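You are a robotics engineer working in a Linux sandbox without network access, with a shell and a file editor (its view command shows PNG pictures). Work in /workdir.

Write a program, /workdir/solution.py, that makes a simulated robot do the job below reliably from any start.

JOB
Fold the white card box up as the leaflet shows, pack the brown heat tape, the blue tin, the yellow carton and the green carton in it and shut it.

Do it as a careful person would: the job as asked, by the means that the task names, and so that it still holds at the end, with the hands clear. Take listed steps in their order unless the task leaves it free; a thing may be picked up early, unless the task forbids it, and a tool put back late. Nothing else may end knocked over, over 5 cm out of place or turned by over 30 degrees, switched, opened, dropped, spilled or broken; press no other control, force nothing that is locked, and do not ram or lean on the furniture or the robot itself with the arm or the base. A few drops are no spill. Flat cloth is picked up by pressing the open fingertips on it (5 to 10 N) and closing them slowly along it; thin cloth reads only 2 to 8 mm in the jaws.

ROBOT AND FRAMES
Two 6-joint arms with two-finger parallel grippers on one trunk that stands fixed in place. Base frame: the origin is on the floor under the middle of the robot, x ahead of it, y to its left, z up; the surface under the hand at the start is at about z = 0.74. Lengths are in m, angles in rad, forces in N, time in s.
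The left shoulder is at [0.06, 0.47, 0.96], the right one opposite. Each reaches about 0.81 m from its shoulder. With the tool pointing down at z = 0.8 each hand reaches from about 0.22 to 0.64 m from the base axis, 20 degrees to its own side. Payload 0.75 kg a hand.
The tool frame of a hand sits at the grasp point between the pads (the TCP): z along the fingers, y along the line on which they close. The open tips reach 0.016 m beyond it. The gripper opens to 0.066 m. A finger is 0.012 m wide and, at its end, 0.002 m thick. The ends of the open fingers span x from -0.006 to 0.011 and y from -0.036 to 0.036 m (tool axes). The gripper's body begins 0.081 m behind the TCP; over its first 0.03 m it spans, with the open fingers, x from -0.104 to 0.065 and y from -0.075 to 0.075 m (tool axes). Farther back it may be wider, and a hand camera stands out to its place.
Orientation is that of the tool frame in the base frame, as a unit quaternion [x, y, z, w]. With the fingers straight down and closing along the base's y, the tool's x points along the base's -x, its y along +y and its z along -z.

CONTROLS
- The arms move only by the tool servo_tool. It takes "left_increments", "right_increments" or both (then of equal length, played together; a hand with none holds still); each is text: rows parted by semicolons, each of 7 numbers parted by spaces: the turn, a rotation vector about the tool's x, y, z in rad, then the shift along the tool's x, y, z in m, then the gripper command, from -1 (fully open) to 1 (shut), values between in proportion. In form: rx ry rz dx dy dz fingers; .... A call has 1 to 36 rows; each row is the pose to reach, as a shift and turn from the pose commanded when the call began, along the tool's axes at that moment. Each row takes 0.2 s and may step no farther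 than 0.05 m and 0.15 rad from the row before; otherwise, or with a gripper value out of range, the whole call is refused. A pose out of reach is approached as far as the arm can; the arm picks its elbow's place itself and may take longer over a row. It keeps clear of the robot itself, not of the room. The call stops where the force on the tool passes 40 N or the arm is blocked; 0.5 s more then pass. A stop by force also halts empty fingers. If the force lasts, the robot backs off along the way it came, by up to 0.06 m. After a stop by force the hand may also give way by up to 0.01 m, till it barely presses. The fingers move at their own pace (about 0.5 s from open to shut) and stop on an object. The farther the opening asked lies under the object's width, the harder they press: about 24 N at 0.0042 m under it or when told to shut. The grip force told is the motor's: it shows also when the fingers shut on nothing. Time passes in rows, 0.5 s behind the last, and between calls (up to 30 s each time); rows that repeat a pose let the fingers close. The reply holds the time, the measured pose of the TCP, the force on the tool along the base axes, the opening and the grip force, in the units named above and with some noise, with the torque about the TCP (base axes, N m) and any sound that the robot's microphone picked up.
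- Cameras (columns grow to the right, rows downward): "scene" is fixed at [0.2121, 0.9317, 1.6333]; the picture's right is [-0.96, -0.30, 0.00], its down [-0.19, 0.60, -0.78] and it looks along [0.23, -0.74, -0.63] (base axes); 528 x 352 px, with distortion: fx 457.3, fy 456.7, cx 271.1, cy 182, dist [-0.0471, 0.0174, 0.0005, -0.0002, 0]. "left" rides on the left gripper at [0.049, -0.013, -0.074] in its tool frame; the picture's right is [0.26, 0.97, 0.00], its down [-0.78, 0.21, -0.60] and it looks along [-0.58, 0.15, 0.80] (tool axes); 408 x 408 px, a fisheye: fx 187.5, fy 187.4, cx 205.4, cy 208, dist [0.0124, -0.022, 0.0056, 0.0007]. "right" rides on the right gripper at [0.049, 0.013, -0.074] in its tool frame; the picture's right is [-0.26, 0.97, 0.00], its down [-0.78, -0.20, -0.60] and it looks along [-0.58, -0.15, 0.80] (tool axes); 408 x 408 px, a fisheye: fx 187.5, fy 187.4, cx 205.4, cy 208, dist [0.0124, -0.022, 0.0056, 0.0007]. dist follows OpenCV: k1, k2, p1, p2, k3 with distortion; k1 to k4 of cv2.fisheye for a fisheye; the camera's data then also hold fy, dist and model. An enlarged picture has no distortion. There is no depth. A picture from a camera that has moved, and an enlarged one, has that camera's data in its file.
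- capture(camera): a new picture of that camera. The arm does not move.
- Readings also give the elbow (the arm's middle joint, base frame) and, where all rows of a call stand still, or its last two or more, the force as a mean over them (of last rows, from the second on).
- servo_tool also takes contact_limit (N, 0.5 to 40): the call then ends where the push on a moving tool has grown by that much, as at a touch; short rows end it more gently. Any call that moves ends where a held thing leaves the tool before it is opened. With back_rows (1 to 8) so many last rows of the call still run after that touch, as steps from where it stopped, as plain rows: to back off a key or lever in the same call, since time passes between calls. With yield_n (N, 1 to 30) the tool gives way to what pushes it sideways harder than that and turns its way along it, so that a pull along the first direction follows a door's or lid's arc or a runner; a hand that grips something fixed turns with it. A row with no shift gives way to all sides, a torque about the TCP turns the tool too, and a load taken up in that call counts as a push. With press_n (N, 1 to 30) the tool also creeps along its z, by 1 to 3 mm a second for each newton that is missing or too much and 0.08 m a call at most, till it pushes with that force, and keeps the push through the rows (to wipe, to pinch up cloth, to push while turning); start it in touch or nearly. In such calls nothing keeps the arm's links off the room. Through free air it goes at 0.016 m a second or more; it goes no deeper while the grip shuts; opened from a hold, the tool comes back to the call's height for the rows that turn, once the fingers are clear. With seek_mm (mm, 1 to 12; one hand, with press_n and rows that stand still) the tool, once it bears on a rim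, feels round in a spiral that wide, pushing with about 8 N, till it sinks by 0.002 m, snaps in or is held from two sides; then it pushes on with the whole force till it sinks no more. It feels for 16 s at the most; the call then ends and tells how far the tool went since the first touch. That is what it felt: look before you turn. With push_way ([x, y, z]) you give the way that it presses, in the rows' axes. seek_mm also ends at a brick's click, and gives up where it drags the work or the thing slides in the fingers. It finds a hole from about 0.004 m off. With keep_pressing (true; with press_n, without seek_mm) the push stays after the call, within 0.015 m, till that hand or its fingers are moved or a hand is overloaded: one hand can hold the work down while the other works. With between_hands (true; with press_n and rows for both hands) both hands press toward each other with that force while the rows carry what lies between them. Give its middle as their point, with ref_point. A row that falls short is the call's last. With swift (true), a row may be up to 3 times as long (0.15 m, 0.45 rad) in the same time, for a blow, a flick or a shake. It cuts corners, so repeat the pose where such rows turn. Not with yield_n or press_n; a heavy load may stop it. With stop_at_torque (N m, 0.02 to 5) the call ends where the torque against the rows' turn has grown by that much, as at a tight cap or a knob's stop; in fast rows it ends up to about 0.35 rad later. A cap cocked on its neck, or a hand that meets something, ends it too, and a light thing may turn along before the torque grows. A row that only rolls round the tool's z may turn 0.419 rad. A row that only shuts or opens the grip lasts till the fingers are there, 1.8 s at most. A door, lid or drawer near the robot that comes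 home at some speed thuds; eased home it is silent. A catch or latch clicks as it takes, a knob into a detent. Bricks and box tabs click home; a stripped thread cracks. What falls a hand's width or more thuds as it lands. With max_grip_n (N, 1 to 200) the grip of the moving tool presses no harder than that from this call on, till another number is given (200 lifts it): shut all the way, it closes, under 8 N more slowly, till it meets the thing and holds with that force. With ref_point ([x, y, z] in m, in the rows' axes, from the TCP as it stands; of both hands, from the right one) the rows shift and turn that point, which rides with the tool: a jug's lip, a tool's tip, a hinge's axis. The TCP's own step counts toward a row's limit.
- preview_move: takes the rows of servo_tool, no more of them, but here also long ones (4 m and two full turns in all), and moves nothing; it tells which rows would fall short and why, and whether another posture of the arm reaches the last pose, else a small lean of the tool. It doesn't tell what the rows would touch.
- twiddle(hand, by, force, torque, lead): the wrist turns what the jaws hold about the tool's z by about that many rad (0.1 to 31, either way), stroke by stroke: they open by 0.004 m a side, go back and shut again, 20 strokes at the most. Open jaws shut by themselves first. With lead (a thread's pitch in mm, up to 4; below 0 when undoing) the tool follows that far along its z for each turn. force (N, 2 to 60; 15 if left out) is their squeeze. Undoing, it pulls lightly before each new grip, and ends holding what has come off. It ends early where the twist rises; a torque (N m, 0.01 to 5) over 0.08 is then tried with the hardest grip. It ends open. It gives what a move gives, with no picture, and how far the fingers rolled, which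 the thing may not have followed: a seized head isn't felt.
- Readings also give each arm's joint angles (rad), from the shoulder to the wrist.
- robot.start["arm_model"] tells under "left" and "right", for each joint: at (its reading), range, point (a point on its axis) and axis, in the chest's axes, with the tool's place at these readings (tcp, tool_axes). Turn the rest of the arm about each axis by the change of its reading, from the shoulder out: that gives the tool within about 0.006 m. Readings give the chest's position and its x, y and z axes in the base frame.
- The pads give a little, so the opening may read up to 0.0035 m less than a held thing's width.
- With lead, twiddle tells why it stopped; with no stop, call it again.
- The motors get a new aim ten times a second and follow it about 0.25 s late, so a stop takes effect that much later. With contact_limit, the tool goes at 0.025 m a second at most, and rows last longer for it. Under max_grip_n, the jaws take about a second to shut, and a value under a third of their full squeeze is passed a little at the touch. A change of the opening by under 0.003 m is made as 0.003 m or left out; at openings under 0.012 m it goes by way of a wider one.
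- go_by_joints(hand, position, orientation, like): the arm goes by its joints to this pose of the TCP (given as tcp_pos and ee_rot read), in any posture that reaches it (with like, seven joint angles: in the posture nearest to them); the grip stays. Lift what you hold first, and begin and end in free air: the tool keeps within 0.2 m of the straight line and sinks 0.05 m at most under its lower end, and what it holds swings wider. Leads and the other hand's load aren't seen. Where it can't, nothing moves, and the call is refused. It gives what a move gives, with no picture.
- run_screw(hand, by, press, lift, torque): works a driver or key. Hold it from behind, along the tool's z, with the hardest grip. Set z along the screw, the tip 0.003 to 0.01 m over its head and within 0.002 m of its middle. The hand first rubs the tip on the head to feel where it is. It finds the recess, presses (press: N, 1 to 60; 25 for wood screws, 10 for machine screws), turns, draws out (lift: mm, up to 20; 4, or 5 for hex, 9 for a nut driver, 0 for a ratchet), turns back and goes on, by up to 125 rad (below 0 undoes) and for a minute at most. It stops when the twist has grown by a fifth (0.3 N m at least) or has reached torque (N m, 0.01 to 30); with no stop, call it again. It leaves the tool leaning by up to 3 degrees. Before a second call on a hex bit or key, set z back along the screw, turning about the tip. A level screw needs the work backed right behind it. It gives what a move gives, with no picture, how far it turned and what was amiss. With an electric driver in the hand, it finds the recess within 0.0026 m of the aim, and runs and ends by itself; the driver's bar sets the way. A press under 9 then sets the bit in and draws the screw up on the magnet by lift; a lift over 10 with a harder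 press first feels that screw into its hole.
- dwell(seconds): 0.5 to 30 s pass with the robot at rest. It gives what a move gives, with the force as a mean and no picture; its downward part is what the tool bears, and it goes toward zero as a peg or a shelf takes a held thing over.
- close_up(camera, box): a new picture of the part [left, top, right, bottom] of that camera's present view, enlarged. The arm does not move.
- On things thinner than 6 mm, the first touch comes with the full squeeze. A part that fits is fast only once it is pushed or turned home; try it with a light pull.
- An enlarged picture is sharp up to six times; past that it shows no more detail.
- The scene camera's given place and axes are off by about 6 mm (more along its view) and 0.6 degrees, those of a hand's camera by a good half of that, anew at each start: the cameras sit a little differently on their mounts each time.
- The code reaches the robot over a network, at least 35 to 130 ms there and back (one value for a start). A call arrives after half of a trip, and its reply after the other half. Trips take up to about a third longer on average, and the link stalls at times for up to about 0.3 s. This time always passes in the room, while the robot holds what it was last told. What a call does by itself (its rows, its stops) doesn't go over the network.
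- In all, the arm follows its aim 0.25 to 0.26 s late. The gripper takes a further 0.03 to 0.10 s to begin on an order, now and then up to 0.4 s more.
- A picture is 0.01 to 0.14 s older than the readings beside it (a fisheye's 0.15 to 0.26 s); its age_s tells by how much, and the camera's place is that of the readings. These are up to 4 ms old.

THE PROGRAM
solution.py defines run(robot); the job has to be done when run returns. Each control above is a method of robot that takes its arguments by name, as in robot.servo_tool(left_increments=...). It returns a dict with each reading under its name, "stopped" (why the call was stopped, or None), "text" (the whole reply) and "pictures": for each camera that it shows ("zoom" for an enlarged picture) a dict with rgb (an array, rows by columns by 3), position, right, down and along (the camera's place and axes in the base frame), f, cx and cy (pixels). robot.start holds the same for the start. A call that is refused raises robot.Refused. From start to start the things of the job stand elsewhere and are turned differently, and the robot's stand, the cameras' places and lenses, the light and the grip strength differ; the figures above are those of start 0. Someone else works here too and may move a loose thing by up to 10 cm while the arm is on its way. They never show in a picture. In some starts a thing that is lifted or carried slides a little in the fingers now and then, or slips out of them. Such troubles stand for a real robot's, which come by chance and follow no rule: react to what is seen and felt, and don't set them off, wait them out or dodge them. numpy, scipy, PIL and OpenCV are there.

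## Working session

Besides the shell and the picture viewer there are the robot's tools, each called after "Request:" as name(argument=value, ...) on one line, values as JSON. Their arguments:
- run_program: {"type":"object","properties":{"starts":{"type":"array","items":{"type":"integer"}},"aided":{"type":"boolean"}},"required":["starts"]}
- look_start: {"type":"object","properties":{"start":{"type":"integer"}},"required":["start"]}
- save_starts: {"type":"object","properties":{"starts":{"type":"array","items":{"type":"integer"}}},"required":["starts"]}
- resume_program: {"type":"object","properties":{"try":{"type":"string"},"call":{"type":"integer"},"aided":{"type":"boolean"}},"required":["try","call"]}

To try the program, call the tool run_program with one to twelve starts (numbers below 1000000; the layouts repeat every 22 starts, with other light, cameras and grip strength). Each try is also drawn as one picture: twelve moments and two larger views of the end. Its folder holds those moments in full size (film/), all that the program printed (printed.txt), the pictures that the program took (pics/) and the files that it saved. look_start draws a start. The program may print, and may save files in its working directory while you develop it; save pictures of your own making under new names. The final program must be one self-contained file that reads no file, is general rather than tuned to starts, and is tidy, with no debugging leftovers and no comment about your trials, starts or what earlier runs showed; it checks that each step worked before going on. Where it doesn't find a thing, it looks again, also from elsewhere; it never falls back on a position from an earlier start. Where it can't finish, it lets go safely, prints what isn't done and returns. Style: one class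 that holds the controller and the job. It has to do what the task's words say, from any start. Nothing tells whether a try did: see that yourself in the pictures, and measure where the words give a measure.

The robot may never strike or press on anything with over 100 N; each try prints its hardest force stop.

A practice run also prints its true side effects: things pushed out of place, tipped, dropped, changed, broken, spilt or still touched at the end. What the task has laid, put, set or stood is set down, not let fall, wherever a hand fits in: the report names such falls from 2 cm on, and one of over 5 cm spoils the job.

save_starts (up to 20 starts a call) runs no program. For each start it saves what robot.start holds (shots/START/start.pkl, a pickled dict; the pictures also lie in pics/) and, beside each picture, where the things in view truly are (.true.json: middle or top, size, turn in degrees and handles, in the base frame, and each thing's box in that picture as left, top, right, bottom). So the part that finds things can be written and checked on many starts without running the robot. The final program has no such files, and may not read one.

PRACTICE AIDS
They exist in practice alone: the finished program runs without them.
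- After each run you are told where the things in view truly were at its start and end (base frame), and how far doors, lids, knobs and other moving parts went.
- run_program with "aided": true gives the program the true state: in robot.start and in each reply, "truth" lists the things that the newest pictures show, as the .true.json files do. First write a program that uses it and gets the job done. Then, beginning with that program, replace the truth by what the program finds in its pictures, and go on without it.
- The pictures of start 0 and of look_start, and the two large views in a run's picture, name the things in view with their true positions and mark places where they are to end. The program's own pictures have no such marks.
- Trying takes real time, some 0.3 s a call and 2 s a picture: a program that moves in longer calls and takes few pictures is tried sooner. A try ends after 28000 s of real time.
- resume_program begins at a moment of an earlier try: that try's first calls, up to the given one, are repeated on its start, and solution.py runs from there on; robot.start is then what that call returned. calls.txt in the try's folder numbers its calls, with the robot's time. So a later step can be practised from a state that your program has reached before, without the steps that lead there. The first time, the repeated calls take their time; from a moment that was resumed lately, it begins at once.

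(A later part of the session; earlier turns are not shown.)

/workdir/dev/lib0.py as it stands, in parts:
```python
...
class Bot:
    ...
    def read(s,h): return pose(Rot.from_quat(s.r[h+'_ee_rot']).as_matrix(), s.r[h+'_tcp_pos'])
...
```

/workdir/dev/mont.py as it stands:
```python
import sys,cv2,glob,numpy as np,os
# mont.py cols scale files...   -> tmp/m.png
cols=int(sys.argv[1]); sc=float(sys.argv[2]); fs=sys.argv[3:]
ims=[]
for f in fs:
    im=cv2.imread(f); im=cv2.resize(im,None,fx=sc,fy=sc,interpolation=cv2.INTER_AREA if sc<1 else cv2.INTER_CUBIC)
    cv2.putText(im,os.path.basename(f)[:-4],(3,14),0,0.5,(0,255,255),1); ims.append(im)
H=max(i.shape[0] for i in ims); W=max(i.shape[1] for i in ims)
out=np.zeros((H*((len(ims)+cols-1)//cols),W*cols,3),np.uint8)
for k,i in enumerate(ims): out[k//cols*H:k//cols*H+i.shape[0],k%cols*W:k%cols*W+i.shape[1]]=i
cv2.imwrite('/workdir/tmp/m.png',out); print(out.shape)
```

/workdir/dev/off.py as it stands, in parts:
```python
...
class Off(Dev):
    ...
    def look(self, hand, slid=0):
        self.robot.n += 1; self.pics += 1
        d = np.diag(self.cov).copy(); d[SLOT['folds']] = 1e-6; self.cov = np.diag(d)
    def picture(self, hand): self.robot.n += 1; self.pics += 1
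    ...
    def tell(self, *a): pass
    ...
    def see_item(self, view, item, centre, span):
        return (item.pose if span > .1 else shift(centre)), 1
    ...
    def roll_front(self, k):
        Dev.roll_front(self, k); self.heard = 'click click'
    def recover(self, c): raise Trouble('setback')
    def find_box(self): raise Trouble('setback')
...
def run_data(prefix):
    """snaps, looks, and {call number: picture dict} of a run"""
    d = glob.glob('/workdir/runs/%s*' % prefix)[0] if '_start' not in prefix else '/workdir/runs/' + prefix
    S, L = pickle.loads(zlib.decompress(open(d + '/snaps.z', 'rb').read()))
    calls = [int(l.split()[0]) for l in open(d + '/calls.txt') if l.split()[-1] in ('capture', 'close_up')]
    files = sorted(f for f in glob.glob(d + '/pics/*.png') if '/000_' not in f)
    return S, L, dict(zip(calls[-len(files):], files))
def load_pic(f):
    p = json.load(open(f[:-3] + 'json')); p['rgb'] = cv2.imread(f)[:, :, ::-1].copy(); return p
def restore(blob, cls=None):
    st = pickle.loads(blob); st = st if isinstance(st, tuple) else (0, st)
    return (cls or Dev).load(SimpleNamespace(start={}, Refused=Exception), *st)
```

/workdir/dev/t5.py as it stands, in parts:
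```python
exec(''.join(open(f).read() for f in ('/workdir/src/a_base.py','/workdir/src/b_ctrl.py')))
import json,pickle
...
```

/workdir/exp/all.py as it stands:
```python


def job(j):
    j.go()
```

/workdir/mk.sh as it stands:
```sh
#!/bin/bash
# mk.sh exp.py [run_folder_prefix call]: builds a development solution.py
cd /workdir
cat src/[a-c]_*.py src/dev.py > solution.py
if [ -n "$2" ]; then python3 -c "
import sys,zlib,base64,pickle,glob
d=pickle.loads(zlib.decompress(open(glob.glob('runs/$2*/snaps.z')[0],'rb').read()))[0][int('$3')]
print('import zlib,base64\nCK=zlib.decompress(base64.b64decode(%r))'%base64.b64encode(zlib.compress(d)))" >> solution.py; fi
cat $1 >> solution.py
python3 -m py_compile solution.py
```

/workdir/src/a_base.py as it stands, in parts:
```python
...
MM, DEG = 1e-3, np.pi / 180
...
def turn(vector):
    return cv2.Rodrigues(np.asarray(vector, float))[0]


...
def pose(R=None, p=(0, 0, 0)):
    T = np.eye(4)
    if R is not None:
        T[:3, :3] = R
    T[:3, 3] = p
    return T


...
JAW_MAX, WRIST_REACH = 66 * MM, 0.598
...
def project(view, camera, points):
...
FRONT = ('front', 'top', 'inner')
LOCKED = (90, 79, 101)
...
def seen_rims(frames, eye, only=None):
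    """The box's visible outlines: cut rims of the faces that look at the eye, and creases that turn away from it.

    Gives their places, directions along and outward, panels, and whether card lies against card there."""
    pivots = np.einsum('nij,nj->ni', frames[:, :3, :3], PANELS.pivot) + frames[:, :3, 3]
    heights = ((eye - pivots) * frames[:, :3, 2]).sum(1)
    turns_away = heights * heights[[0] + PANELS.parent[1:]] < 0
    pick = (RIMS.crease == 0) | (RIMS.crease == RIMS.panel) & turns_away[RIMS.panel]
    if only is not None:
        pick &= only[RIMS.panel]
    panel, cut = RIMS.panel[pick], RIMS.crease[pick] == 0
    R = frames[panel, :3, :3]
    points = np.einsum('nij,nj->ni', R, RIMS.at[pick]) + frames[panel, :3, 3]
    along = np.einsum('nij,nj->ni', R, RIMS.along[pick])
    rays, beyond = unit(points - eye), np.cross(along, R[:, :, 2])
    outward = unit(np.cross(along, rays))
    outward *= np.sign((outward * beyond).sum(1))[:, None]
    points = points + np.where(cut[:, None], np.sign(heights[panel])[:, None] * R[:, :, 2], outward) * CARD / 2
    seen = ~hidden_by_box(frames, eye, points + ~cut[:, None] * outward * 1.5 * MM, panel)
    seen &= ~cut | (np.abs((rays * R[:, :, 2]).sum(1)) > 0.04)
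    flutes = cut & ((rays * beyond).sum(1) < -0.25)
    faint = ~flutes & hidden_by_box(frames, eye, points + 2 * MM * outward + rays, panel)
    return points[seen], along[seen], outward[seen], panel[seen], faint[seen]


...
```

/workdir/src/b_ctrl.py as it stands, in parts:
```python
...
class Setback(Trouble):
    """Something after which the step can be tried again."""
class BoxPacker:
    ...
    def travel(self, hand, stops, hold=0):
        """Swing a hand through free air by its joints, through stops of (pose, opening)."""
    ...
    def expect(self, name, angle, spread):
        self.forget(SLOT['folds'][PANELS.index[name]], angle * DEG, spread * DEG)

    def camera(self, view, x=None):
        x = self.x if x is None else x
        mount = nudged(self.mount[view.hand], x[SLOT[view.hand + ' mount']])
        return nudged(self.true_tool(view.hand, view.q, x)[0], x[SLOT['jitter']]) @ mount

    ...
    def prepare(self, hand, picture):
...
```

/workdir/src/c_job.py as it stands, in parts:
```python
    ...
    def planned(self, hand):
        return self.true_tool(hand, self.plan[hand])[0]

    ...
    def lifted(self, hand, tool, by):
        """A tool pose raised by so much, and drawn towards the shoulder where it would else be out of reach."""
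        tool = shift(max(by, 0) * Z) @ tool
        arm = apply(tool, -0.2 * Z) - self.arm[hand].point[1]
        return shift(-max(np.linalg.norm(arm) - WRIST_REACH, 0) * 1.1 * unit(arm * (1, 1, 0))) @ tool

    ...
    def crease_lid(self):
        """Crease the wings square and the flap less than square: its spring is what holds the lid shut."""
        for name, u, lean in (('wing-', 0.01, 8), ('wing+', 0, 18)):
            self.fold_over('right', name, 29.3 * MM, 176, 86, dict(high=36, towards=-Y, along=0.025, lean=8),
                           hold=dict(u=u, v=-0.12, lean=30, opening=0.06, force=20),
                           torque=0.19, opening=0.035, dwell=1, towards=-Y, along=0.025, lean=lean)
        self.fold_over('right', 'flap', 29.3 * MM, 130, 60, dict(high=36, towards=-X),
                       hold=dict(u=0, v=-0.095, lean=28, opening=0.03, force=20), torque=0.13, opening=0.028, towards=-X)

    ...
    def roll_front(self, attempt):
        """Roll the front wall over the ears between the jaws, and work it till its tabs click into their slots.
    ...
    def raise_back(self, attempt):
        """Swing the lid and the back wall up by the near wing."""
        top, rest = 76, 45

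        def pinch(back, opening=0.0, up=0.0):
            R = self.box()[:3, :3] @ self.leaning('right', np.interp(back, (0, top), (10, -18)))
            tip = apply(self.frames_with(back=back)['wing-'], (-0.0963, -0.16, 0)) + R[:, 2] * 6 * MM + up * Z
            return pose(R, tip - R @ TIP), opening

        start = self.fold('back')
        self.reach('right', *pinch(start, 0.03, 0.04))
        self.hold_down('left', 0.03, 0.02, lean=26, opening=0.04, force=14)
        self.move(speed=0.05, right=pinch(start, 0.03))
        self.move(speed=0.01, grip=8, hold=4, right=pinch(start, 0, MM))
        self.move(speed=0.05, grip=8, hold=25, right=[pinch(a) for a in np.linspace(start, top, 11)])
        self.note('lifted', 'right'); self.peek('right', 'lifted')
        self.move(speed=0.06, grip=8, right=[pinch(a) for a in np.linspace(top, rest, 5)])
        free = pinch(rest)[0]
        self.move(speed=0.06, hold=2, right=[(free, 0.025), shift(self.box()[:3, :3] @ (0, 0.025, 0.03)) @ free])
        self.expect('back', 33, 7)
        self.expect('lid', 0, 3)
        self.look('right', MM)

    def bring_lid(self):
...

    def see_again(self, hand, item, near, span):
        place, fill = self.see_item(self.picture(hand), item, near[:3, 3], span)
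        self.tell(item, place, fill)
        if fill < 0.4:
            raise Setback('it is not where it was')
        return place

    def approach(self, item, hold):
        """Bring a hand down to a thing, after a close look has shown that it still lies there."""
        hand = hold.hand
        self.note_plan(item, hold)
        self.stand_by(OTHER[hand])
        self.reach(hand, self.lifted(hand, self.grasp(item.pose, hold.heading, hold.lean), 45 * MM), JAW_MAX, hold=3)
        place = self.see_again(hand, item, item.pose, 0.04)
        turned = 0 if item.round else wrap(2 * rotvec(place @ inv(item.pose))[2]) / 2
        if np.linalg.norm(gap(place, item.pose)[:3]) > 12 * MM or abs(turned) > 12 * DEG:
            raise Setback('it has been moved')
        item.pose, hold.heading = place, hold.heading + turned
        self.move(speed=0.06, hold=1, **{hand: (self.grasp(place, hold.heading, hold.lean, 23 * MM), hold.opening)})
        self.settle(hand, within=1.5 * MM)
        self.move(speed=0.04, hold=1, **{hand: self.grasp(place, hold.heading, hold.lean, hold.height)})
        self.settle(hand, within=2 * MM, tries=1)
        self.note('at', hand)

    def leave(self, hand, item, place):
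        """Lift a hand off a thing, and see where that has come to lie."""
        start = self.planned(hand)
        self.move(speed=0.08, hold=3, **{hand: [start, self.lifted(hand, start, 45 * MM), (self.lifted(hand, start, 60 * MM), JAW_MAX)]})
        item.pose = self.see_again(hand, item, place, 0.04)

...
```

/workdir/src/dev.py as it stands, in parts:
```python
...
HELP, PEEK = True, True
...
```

Request:
resume_program(try="061_start7", call=165, aided=true)

```text
start 7: the program ran to its end; ended at 841 s after 235 calls; force stops 0; side effects: none; picture: runs/066_start7/film.png
truly, at the start (base frame, m): white card box middle [0.401, 0.051, 0.741], turned 175.0 degrees; brown heat tape middle [0.572, 0.182, 0.748], turned -19.0 degrees; white card box inside top [0.401, 0.05, 0.743], turned 175.0 degrees; blue tin middle [0.584, 0.081, 0.748], turned -91.0 degrees; yellow carton middle [0.565, -0.011, 0.748], turned -175.0 degrees; green carton middle [0.591, -0.101, 0.748], turned 74.0 degrees; white card box right lid wing middle [0.295, -0.119, 0.741], turned to 0.0 degrees (shut 90.0, open 0.0); white card box lid middle [0.386, -0.124, 0.741], turned to 0.0 degrees (shut 90.0, open 0.0); white card box lid flap middle [0.379, -0.205, 0.741], turned to 0.0 degrees (shut 90.0, open 0.0); white card box right back ear middle [0.293, -0.03, 0.741], turned to 0.0 degrees (shut 90.0, open 0.0); white card box back wall middle [0.393, -0.039, 0.741], turned to -0.0 degrees (shut 90.0, open 0.0); brass thumb nut middle [0.325, -0.313, 0.773], turned -90.0 degrees; white card box right front ear middle [0.309, 0.151, 0.741], turned to 0.0 degrees (shut 90.0, open 0.0); white card box left lid wing middle [0.476, -0.135, 0.741], turned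 to 0.0 degrees (shut 90.0, open 0.0); white card box wall top middle [0.411, 0.164, 0.741], turned to 0.0 degrees (shut 90.0, open 0.0); white card box front wall middle [0.409, 0.142, 0.741], turned to -0.0 degrees (shut 90.0, open 0.0)
truly, at the end (base frame, m): white card box inside top [0.407, 0.076, 0.743], turned 176.0 degrees; brass thumb nut middle [0.325, -0.313, 0.773], turned -90.0 degrees; folded pink t-shirt middle [0.451, 0.394, 0.771], turned -89.0 degrees; folded grey t-shirt middle [0.448, 0.397, 0.75], turned -91.0 degrees; foam ring middle [0.367, -0.435, 0.768], turned -90.0 degrees; foam ring middle [0.443, -0.435, 0.768], turned -90.0 degrees; large vacuum sealer middle [0.353, -0.435, 0.758], turned -90.0 degrees; large sealer lid middle [0.456, -0.435, 0.752], turned to 180.0 degrees (shut 0.0, open 180.0); new heater bar middle [0.553, -0.435, 0.746], turned -90.0 degrees; brass thumb nut middle [0.325, -0.557, 0.773], turned -90.0 degrees; new rubber strip middle [0.598, -0.435, 0.747], turned -90.0 degrees; white card box wall top middle [0.413, 0.146, 0.78], turned to 90.3 degrees (shut 90.0, open 0.0); white card box front wall middle [0.413, 0.149, 0.761], turned to 89.2 degrees (shut 90.0, open 0.0); white card box inner wall middle [0.412, 0.142, 0.761], turned to 88.7 degrees (shut 90.0, open 0.0); white card box lid flap middle [0.412, 0.137, 0.765], turned to 85.9 degrees (shut 90.0, open 0.0); white card box right side middle [0.326, 0.084, 0.761], turned to 89.1 degrees (shut 90.0, open 0.0)
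truly, parts that move: white card box right lid wing turns from 90 (shut) to 0 (open) degrees: 0 at the start, 0 to 172 on the way, 90.1 at the end; white card box lid turns from 90 (shut) to 0 (open) degrees: 0 at the start, -0.2 to 93.3 on the way, 93.2 at the end; white card box lid flap turns from 90 (shut) to 0 (open) degrees: 0 at the start, 0 to 135.8 on the way, 85.9 at the end; white card box right back ear turns from 90 (shut) to 0 (open) degrees: 0 at the start, 0 to 99.6 on the way, 89.6 at the end; white card box back wall turns from 90 (shut) to 0 (open) degrees: -0 at the start, -0.3 to 91.2 on the way, 86.7 at the end; white card box right front ear turns from 90 (shut) to 0 (open) degrees: 0 at the start, 0 to 91.3 on the way, 89.5 at the end; white card box left lid wing turns from 90 (shut) to 0 (open) degrees: 0 at the start, 0 to 172 on the way, 100.1 at the end; white card box wall top turns from 90 (shut) to 0 (open) degrees: 0 at the start, 0 to 98.1 on the way, 90.3 at the end
packing the yellow carton: it is not where it was
```

```bash
cd /workdir && cat runs/066*/log.txt | cut -c1-200
```

```text
  #170 down | front 86 | top 84 | inner 31 (T+6 +0)
   #171 low l w 20.1/12N miss [-1.1  0.4  1.7] F [-9 12  6]
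  #172 low | front 91 | top 98 | inner 54 | side- 90 (T+6 +0)
   #173 pried l w 8.7/23N miss [-0.9 -1.8  3.1] F [ 5 -8 -1]
  #174 pried | top 70 | inner 110 | side- 88 | front ear+ 90 (T+6 +0)
  #175 heard: click, click
   #175 back l w 8.9/26N miss [-0.6 -1.5  3.3] F [-8 10  5]
  #176 back | top 80 | inner 101 (T+6 -1)
#179 roll_front l 384 52 -0.0 fit 0.79/82 (T+5 +1 +0) | front 89
   #184 seat l w 66.0/0N miss [-0.9 -0.4 -2.8] F [ 1 -2 24]
  #185 seat | top 90 | inner 89 (T+5 +2)
CHECKPOINT folding the front wall call 187 t 382.7
#190 drag l 385 53 0.1 fit 0.71/98 (T+4 +1 -0)
   #193 dragged l w 3.9/0N miss [-0.7  4.6 -1.0] F [ 4 -8  1]
   #193 dragged r w 4.0/0N miss [-0.7  0.0 -0.9] F [ -8 -10   8]
#195 drag l 396 100 0.3 fit 0.70/181 (T+5 +0 -0)
#199 lever_up r 397 99 0.3 fit 0.81/199 (T+4 +1 -0) | front ~88 | front ear- ~89
   #202 squeezed r w 36.7(38.4)/15N miss [-0.5 -0.9 -0.9] F [-2  0 18]
   #203 top r w 31.3(35.2)/9N miss [-2.5 -0.2 -2.9] F [-11  -7  26]
#206 stroke r 398 100 0.8 fit 0.84/206 (T+4 +1 +0) | wing- 17
#209 hold_down l 398 100 1.2 fit 0.85/129 (T+4 +1 -0)
   #216 swung r w 34.3/0N miss [ 3.9 -3.6  0.7] F [ 3 -5 18]
  #217 over | wing- 172 (T+4 +2)
#219 step r 397 101 0.9 fit 0.80/181 (T+5 +1 +0) | wing- 100
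#223 lever_up r 399 101 0.9 fit 0.78/127 (T+3 +1 +0)
   #226 squeezed r w 33.4(38.4)/9N miss [ 1.1 -2.1 -0.9] F [ 8  6 11]
   #227 top r w 27.8(35.1)/0N miss [-2.6 -5.2 -3.5] F [ 3  3 12]
#230 stroke r 397 100 -0.2 fit 0.72/119 (T+4 +0 +0) | wing+ 10
#233 hold_down l 397 100 0.1 fit 0.86/122 (T+4 +0 -0)
   #240 swung r w 32.5/0N miss [-4.2  3.8  0.0] F [-16  -7  20]
  #241 over | wing+ 172 (T+5 +1)
#243 step r 399 101 -0.8 fit 0.69/125 (T+4 -0 -0) | front 89 | wing+ 88/T100
#247 lever_up r 397 100 -0.5 fit 0.82/81 (T+6 +1 -0)
   #250 squeezed r w 36.6(38.4)/16N miss [-0.7 -0.7 -0.9] F [-3 -3 22]
   #251 top r w 31.3(35.2)/9N miss [ 0.3 -2.3 -2.5] F [ -9 -15  27]
#254 stroke r 398 105 -0.1 fit 0.87/71 (T+6 +1 +0) | flap 18
#257 hold_down l 400 105 -0.2 fit 0.89/104 (T+4 +1 +0)
   #261 swung r w 28.2/1N miss [-2.2  7.3  1.6] F [ -4 -10   4]
  #262 over | flap 136 (T+4 +2)
#264 step r 398 106 -0.4 fit 0.88/89 (T+6 +1 -1) | front ~88 | flap 71
#269 drag l 399 106 -0.4 fit 0.74/98 (T+5 +0 -1) | front 89
   #272 dragged l w 4.6/0N miss [-0.2  2.2 -1.1] F [-5 10 10]
   #272 dragged r w 3.2/0N miss [-1.1 -3.2 -1.0] F [7 8 0]
#274 drag l 402 64 -4.8 fit 0.68/164 (T+4 +1 -0)
#279 hold_down l 403 65 -4.8 fit 0.78/129 (T+3 +0 -0) | wing+ ~102
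   #285 lifted r w 2.4/9N miss [-1.8 -0.0  0.2] F [ -7 -15   1]
  #286 lifted | lid 4 | wing- 91 (T+4 +1)
#289 raise_back r 403 66 -4.5 fit 0.58/155 (T+4 +0 -1) | back ~32 | lid ~0 | wing- 101/T90
CHECKPOINT folding the back wall and the lid call 289 t 590.5
  #292 find_items brown 567 181 fill 0.62 (T+5 +1 +0 tilt 0) box [153.8 127.8]
  #292 find_items blue 579 81 fill 0.77 (T+5 +0 +0 tilt 0) box [174.0  29.1]
  #292 find_items yellow 561 -11 fill 0.85 (T+4 +0 +0 +0 tilt 0) box [162.9 -64.5]
  #292 find_items green 586 -101 fill 0.81 (T+5 -0 +0 -1 tilt 0) box [ 195.3 -151.8]
  plan brown heat tape left heading 90>86 lean 12>12 cost 1
  #294 approach brown 567 181 fill 0.79 (T+5 +1 +0 tilt 0) box [153.8 127.8]
   #299 at l w 60.4/0N miss [-1.0 -0.7 -1.5] F [-17   6   3]
   #300 gripped l w 44.9(47.0)/16N miss [-0.5 -0.8 -1.1] F [-14   6   4]
#302 carry l 401 67 -4.2 fit 0.70/127 (T+4 +1 +0)
  #302 carry brown 376 99 fill 0.48 (T+4 -1 +1 tilt 0) box [-27.1  29.6]
   #305 down l w 44.9/16N miss [-0.6 -0.3 -0.0] F [1 0 6]
  #308 leave brown 372 98 fill 0.75 (T+4 +0 +0 tilt 0) box [-30.6  28.4]
  plan blue tin left heading 143>86 lean 18>18 cost 18
  #310 approach blue 579 82 fill 0.81 (T+5 -1 +0 tilt 0) box [177.3  27.0]
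   #312 at l w 57.8/0N miss [-0.0  1.0 -1.0] F [-7  3  3]
   #313 gripped l w 43.5(45.0)/16N miss [ 0.1  1.1 -3.5] F [-2  1  3]
#315 carry l 401 68 -4.4 fit 0.70/102 (T+4 +0 +0)
  #315 carry blue 434 93 fill 0.55 (T+4 -1 +0 tilt 1) box [31.0 28.0]
   #317 down l w 43.5/16N miss [-0.5 -0.1 -0.5] F [ 0 -1  6]
  #320 leave blue 434 93 fill 0.72 (T+4 -0 +0 tilt 0) box [30.7 28.0]
  plan yellow carton left heading 116>116 lean 36>27 cost 28
  #322 approach yellow 561 -10 fill 0.81 (T+4 -1 +0 -2 tilt 0) box [165.2 -65.0]
   #324 at l w 16.3/0N miss [-0.3 -0.7  0.4] F [-14  11   4]
   #325 shoved l w 16.3/0N miss [-1.2  2.2 -0.3] F [12 -9 -1]
  #327 leave yellow 535 41 fill 0.84 (T+4 -1 +0 -0 tilt 0) box [135.5 -16.7]
  plan yellow carton left heading 188>86 lean 30>24 cost 62
  #329 approach yellow 534 40 fill 0.83 (T+5 +0 +0 -0 tilt 0) box [134.6 -17.8]
   #332 at l w 47.5/0N miss [ 0.9 -1.1  1.0] F [ 15 -15  -6]
   #333 gripped l w 33.1(34.0)/16N miss [ 0.7 -0.3  2.4] F [ 4 -4 -1]
#335 carry l 401 70 -4.3 fit 0.86/58 (T+3 -2 +0)
  #335 carry yellow 368 48 fill 0.76 (T+4 -5 +2 +4 tilt 7) box [-31.1 -23.9]
   #339 down l w 33.1/16N miss [ 1.4 -1.0  1.3] F [ 0 -2  6]
  #342 leave yellow 369 38 fill 0.31 (T+4 +1 +0 +1 tilt 0) box [-29.3 -33.5]
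#348 find_box l 401 65 -4.2 fit 0.60/201 (T+3 +3 +0)
  #351 find_items brown 373 97 fill 0.38 (T+3 +1 +3 tilt 0) box [-30.0  29.8]
  #351 find_items blue 433 92 fill 0.96 (T+5 +1 +3 tilt 0) box [30.6 29.3]
  #351 find_items yellow 369 37 fill 0.11 (T+4 +2 +3 -1 tilt 0) box [-30.0 -30.3]
  #351 find_items green 586 -100 fill 0.82 (T+5 -1 +0 -1 tilt 0) box [ 197.0 -151.2]
  #354 find_items brown 504 304 fill 0.18 (T-128 -206 +3 tilt 0) box [ 85.7 246.0]
  #354 find_items blue 434 94 fill 0.86 (T+4 -1 +3 tilt 0) box [31.4 31.8]
  #354 find_items yellow 367 41 fill 0.13 (T+6 -2 +3 -2 tilt 0) box [-31.4 -26.4]
  #354 find_items green 587 -100 fill 0.87 (T+4 -1 +0 -1 tilt 0) box [ 198.0 -150.8]
  #357 find_items brown 372 96 fill 0.76 (T+4 +2 +3 tilt 0) box [-31.0  29.2]
  #357 find_items blue 435 92 fill 0.94 (T+3 +1 +3 tilt 0) box [31.8 29.0]
  #357 find_items yellow 369 37 fill 0.83 (T+4 +2 +3 -1 tilt 0) box [-29.6 -29.9]
  #357 find_items green 514 -50 fill 0.00 (T+77 -51 +0 +74 tilt 0) box [ 121.1 -106.3]
  plan green carton right heading 255>-94 lean 24>24 cost 14
  #360 approach green 587 -100 fill 0.88 (T+4 -1 +0 -1 tilt 0) box [ 198.0 -150.8]
   #363 at r w 51.9/0N miss [ 0.0  0.0 -0.4] F [-16 -10   4]
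   #364 gripped r w 37.2(38.0)/16N miss [ 1.2  0.4 -0.2] F [-11  -6   2]
#366 carry r 401 68 -4.1 fit 0.59/119 (T+3 -0 +0) | wing+ 100
  #366 carry green 430 30 fill 0.77 (T+4 -0 +1 -1 tilt 1) box [ 32.4 -35.6]
   #370 down r w 37.2/16N miss [-1.2 -0.4 -0.0] F [-2 -3  5]
  #373 leave green 428 37 fill 0.82 (T+4 -1 +0 -1 tilt 0) box [ 29.4 -29.7]
CHECKPOINT packing call 374 t 769.2
#376 bring_lid l 400 69 -4.2 fit 0.63/125 (T+4 -1 +0) | back ~31
#383 tuck_flap l 402 72 -4.4 fit 0.78/83 (T+4 -1 -1) | front ~88 | back 91 | lid 68 | flap 70/T67 | back ear+ 90/T96 | back ear- 90/T96
  #386 behind | front 89 | lid 69 | flap 71 | back ear+ 90 | back ear- 90 (T+4 -1)
  #389 bent | flap 119 (T+5 +2)
  #391 low | lid 81 | flap 123 | front ear- 91 (T+5 +2)
   #393 pressed l w 29.3/0N miss [-2.2 -0.2 -2.0] F [ 1  1 16]
  #394 pressed | front 91 | back 87 | lid 93 | flap 86 (T+5 +6)
#399 shut_lid l 403 74 -4.5 fit 0.69/139 (T+4 +3 +0) | front 89 | back ~90 | flap 90/T86 | front ear- ~88 | back ear+ ~96 | back ear- ~96 | wing+ ~90
CHECKPOINT shutting the box call 399 t 835.2
CHECKPOINT end call 400 t 840.9
```

View /workdir/runs/066_start7/film.png

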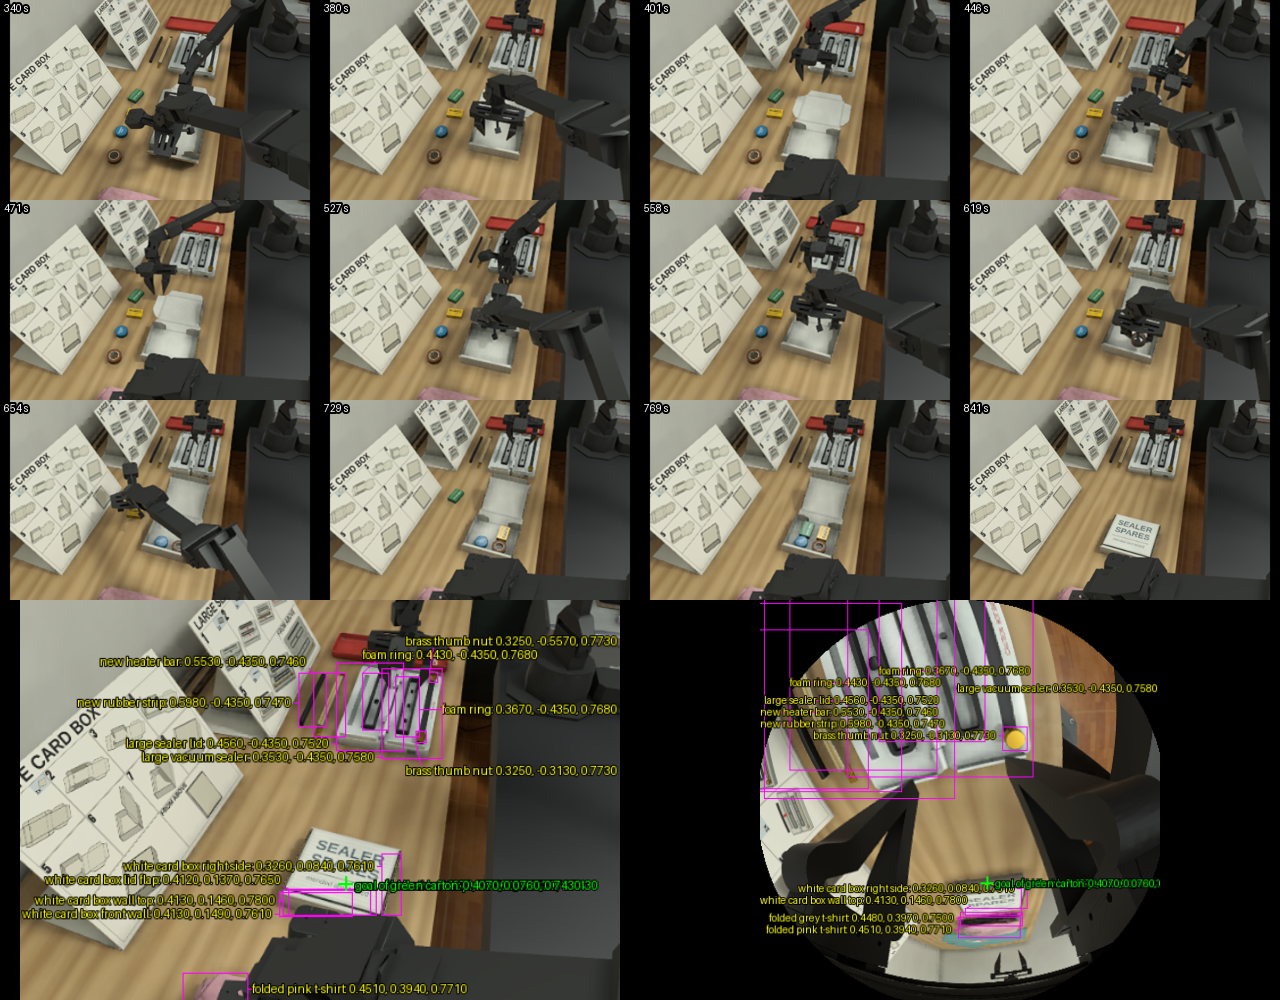

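```bash
cd /workdir
cat > dev/t21.py <<'E'
exec(open('/workdir/dev/off.py').read())
S,L,P=run_data('066_start7'); ims=[]
for n in (335,342,351,354,357,373):
    j=restore(S[max(k for k in S if k<=n)]); p=load_pic(P[n]); hand=P[n].split('_')[-1][:-4]; v=j.prepare(hand,p)
    c=project(v,j.camera(v),np.array([[.369,.038,.759]]))[0].astype(int) if n!=335 else project(v,j.camera(v),np.array([[.368,.048,.803]]))[0].astype(int)
    patch=(slice(c[1]-6,c[1]+7),slice(c[0]-6,c[0]+7))
    print(n,hand,'white',np.round(j.white[hand],2).tolist(),'rgb',np.median(v.rgb[patch].reshape(-1,3),0),'tint',np.round(np.median((v.tint-j.white[hand])[patch].reshape(-1,2),0),2).tolist())
    ims.append(v.rgb[:,:,::-1])
cv2.imwrite('tmp/m.png',np.vstack([np.hstack(ims[:3]),np.hstack(ims[3:])]))
E
python3 dev/t21.py; cat dev/t18.py
```

```text
335 left white [0.009999999776482582, 0.10000000149011612] rgb [110.0  84.0   9.0] tint [0.23000000417232513, 1.4700000286102295]
342 left white [0.009999999776482582, 0.10000000149011612] rgb [197.0 172.0 125.0] tint [0.10999999940395355, 0.20999999344348907]
351 left white [0.009999999776482582, 0.10000000149011612] rgb [nan nan nan] tint [nan, nan]
354 right white [-0.03999999910593033, 0.05999999865889549] rgb [nan nan nan] tint [nan, nan]
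357 left white [0.009999999776482582, 0.10000000149011612] rgb [164.0 130.0  31.0] tint [0.20999999344348907, 1.2000000476837158]
373 right white [-0.03999999910593033, 0.05999999865889549] rgb [217.0 184.0  44.0] tint [0.20000000298023224, 1.2300000190734863]
exec(open('/workdir/dev/off.py').read())
# item detection on the pictures of earlier runs
res={}
for run in sys.argv[1:]:
    S,L,P=run_data(run)
    for line in open('runs/%s/log.txt'%run):
        m=re.match(r'\s+#(\d+) (\w+) (\w+) (\S+) (\S+) fill (\S+) \(T(\S+) (\S+) ([^ )]+)',line)
        if not m or int(m[1])>112: continue
        n=int(m[1]); j=restore(S[max(k for k in S if k<n)]); f=P[n]; hand='left' if 'left' in f else 'right'
        it=[i for i in j.items if i.name.startswith(m[3])][0]
        if m[3]!='brown' and n>60: continue
        v=j.prepare(hand,load_pic(f)); true=np.array([float(m[4])+float(m[7]),float(m[5])+float(m[8])])*MM
        c,span=(np.array([.48,.05,.74]),.36) if m[2]=='find_items' else (np.r_[true,.74+(.047 if m[2]=='carry' else 0)],.015 if m[2]=='carry' else .04)
        p,fill=j.see_item(v,it,c,span)
        res.setdefault(m[3],[]).append('%s%d:%.2f(%.0f,%.0f)'%(m[2][0],n,fill,*(true-p[:2,3])*1000))
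    for k,v in res.items(): print(run[4:],k,*v)
    res={}
numpy/_core/fromnumeric.py:3860: RuntimeWarning: Mean of empty slice.
  return _methods._mean(a, axis=axis, dtype=dtype,
numpy/_core/_methods.py:136: RuntimeWarning: invalid value encountered in divide
  ret = um.true_divide(
```

View /workdir/tmp/m.png

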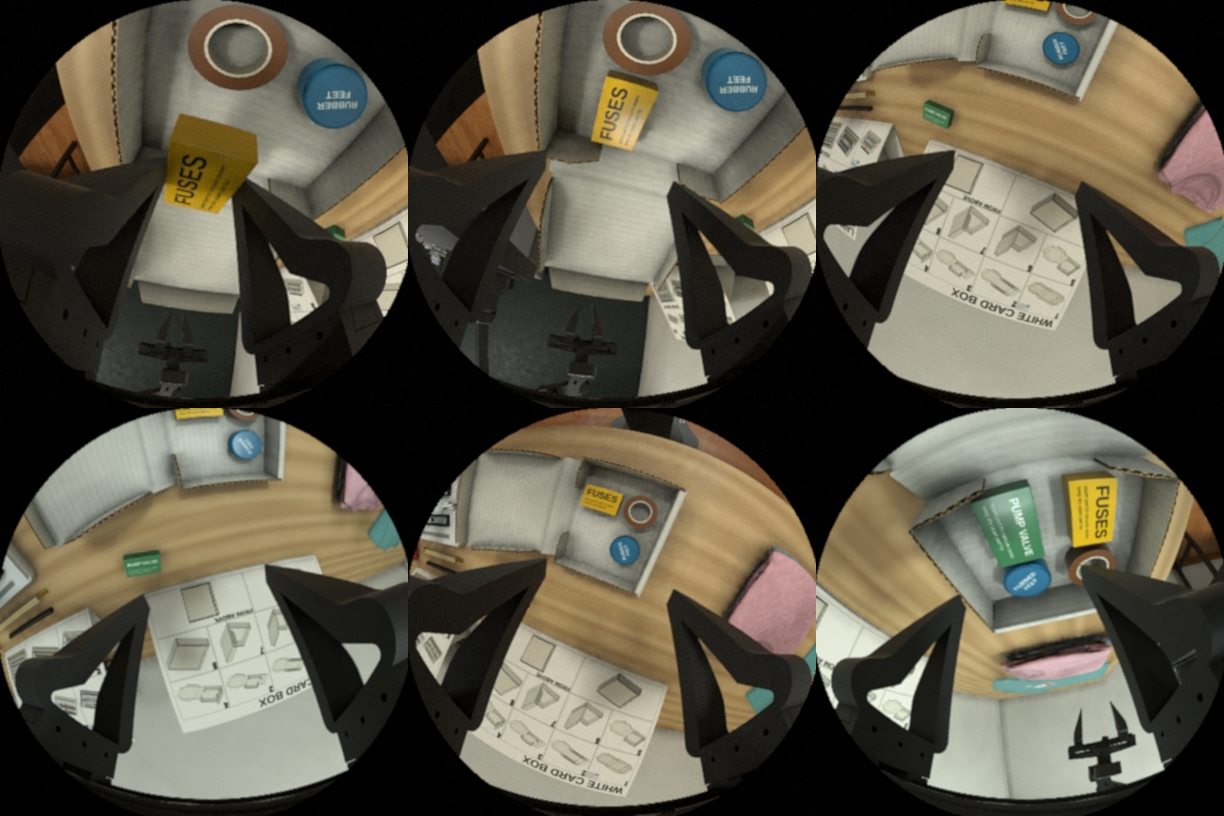

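```bash
cd /workdir && ls runs/066*/*.jpg; python3 dev/mont.py 2 1 runs/066*/o243*.jpg runs/066*/o289*.jpg
```

```text
runs/066_start7/o243_step.jpg
runs/066_start7/o289_raise_back.jpg
runs/066_start7/o383_tuck_flap.jpg
runs/066_start7/o399_shut_lid.jpg
(816, 1632, 3)
```

View /workdir/tmp/m.png

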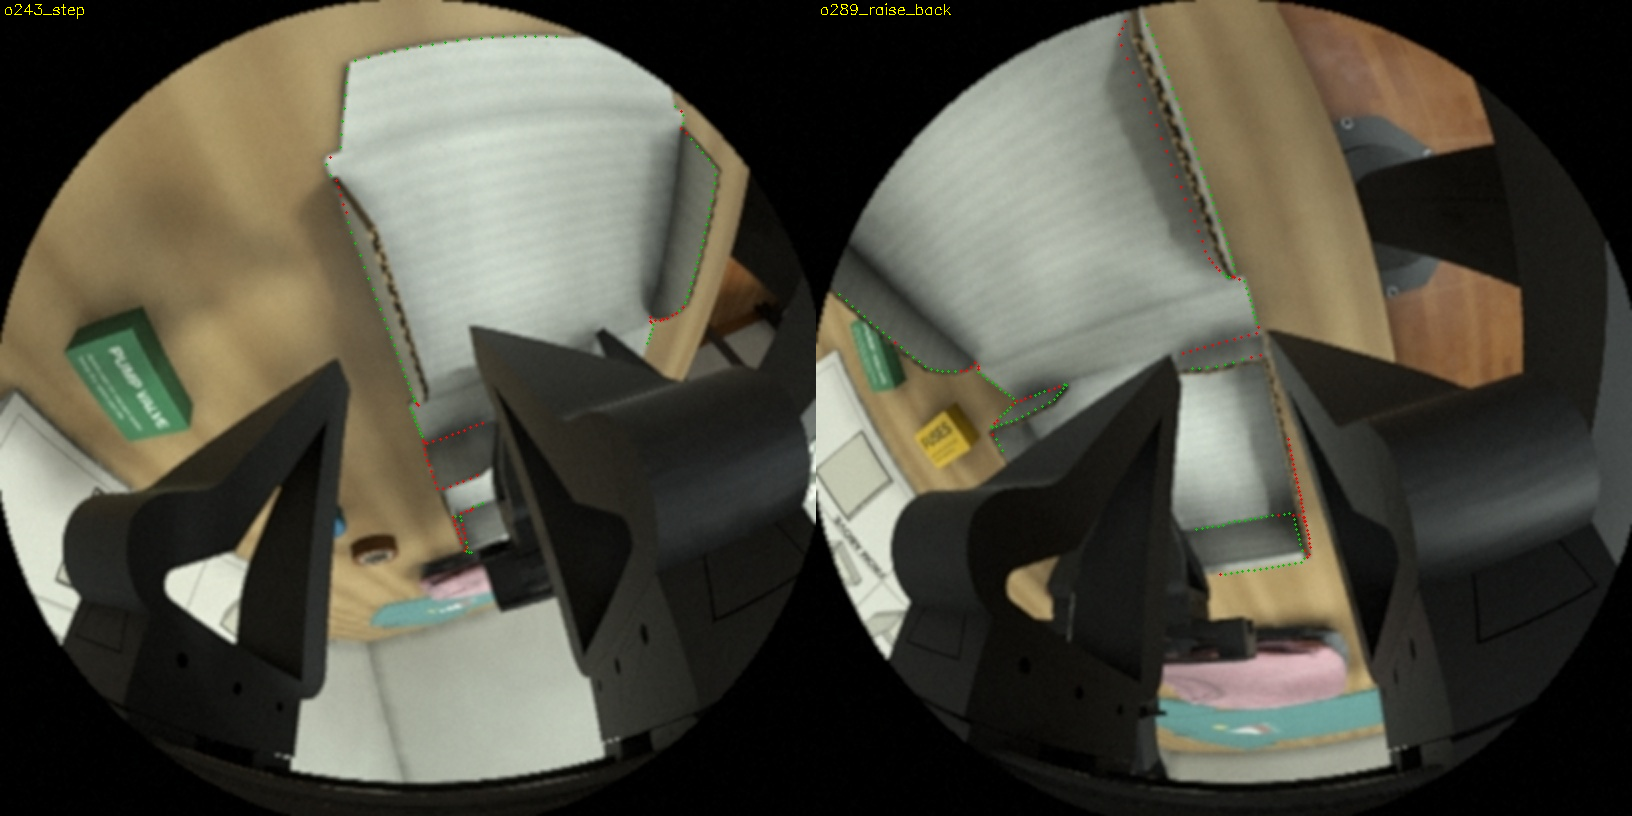

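```bash
cd /workdir && python3 - <<'E'
s=open('src/c_job.py').read()
a=s.index('    def see_again(self'); b=s.index('    def approach(self')
s=s[:a]+'''    def see_again(self, hand, item, near):
        """Where a thing lies that should be near this pose. Glare can hide it, so the camera may try another side."""
        here, seen = self.planned(hand), []
        for roll in (0, 35, -35):
            if roll:
                self.travel(hand, [(self.lifted(hand, here @ pose(turn(Z * roll * DEG)), 15 * MM), JAW_MAX)], hold=3)
            seen.append(self.see_item(self.picture(hand), item, near[:3, 3], 0.04))
            self.tell(item, *seen[-1])
            if not 0.1 < seen[-1][1] < 0.5:
                break
        place, fill = max(seen, key=lambda found: found[1])
        if fill < 0.35:
            raise Setback('it is not where it was')
        return place

'''+s[b:]
s=s.replace("self.see_again(hand, item, item.pose, 0.04)","self.see_again(hand, item, item.pose)").replace("self.see_again(hand, item, place, 0.04)","self.see_again(hand, item, place)")
s=s.replace("29.3 * MM, 176, 86, dict(high=36, towards=-Y","29.3 * MM, 168, 86, dict(high=36, towards=-Y").replace("torque=0.19, opening=0.035, dwell=1,","torque=0.19, opening=0.035, dwell=0.5,")
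s=s.replace('''        self.expect('lid', 0, 3)
        self.look('right', MM)''','''        self.expect('lid', 0, 3)
        self.expect('wing-', 91, 4)
        self.look('right', MM)''')
open('src/c_job.py','w').write(s)
s=open('src/a_base.py').read()
s=s.replace('''    seen &= ~cut | (np.abs((rays * R[:, :, 2]).sum(1)) > 0.04)
    flutes = cut & ((rays * beyond).sum(1) < -0.25)
''','''    flutes = cut & ((rays * beyond).sum(1) < -0.25)
    seen &= ~cut | flutes | (np.abs((rays * R[:, :, 2]).sum(1)) > 0.04)
''')
open('src/a_base.py','w').write(s)
s=open('dev/off.py').read()
s=s.replace("def see_again(self, hand, item, near, span):","def see_again(self, hand, item, near):").replace("Dev.roll_front(self, k); self.heard = 'click click'","Dev.roll_front(self, k); self.heard = 'click click'\n        for n, a in zip(FRONT, LOCKED): self.expect(n, a, 1)")
open('dev/off.py','w').write(s)
E
python3 dev/t20.py 066_start7 061_start7 | grep '!!\|066'; python3 dev/t9.py 3 2>&1 | tail -12; ./mk.sh exp/all.py
```

```text
066_start7 #179 roll_front fit 0.79 2.1s | front 70>90/T89 | top 65>79/T79 | inner 75>101/T100
066_start7 #206 stroke fit 0.84 1.1s | wing- 10>16/T17
066_start7 #219 step fit 0.80 0.6s | wing- 90>102/T100
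066_start7 #230 stroke fit 0.71 0.4s | wing+ 10>8/T10
066_start7 #243 step fit 0.67 0.4s | wing+ 90>88/T100 !!
066_start7 #254 stroke fit 0.87 0.4s | flap 10>19/T18
066_start7 #264 step fit 0.88 0.3s | flap 64>70/T71
066_start7 #289 raise_back fit 0.59 0.6s | wing- 101>101/T90 !!
066_start7 #376 bring_lid fit 0.63 0.5s
066_start7 #383 tuck_flap fit 0.77 0.4s | lid 66>70/T68 | back ear+ 90>90/T96 !! | back ear- 90>90/T96 !!
066_start7 #399 shut_lid fit 0.69 0.7s | lid 90>92/T93 | flap 90>90/T86 !!
061_start7 #56 step fit 0.80 0.7s | side- 90>88/T87 | front ear- 0>0/T-19 !! | back ear- -0>-0/T-19 !!
061_start7 #88 step fit 0.78 0.5s | side+ 90>86/T85 | front ear+ 0>0/T-11 !! | back ear+ -0>-0/T-11 !!
061_start7 #97 step fit 0.73 0.5s | side+ 90>90/T90 | front ear+ -11>-10/T-22 !! | back ear+ -11>-11/T-22 !!
061_start7 #100 fold_sides fit 0.86 0.9s | front ear+ -12>-22/T-22 | back ear+ -12>-6/T-22 !!
061_start7 #231 roll_front fit 0.08 1.8s | front 70>70/T42 !! | top 65>65/T25 | inner 75>75/T96 !! | back 0>0/T18 !! FAILED
061_start7 #287 stroke fit 0.76 0.5s | wing- 10>-8/T1 !!
   ['shut_lid', 'bring_lid', 'move'] 1410 F:front 0 l; F:top 0 l; F:inner 4 l; FB 0 l
   ['shut_lid', 'bring_lid', 'move'] 1414 box 0 rcam/flap; FB 0 r
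   ['shut_lid', 'bring_lid', 'move'] 1416 box 0 rcam/flap
   ['shut_lid', 'bring_lid', 'move'] 1421 FB 1 l
   ['shut_lid', 'tuck_flap', 'move'] 1446 F:lid -1 l; F:flap 3 l; FB 0 l
   ['shut_lid', 'tuck_flap', 'move'] 1448 FB 0 r
   ['shut_lid', 'tuck_flap', 'move'] 1450 FB 0 l
   ['shut_lid', 'tuck_flap', 'move'] 1452 FB 0 l
   ['shut_lid', 'tuck_flap', 'move'] 1455 FB 0 l
   ['shut_lid', 'let_go', 'move'] 932 FB 0 l
-- shutting the box calls 333 rows 2503 pics 75
['SHOVE bl l 84 l9>9 c3', 'SHOVE gr r -181 l9>9 c3', 'br l 96 l12>12 c2', 'bl l 86 l12>12 c8', 'ye l 96 l30>24 c23', 'gr r 254 l12>12 c2'] 88.98783278465271
```

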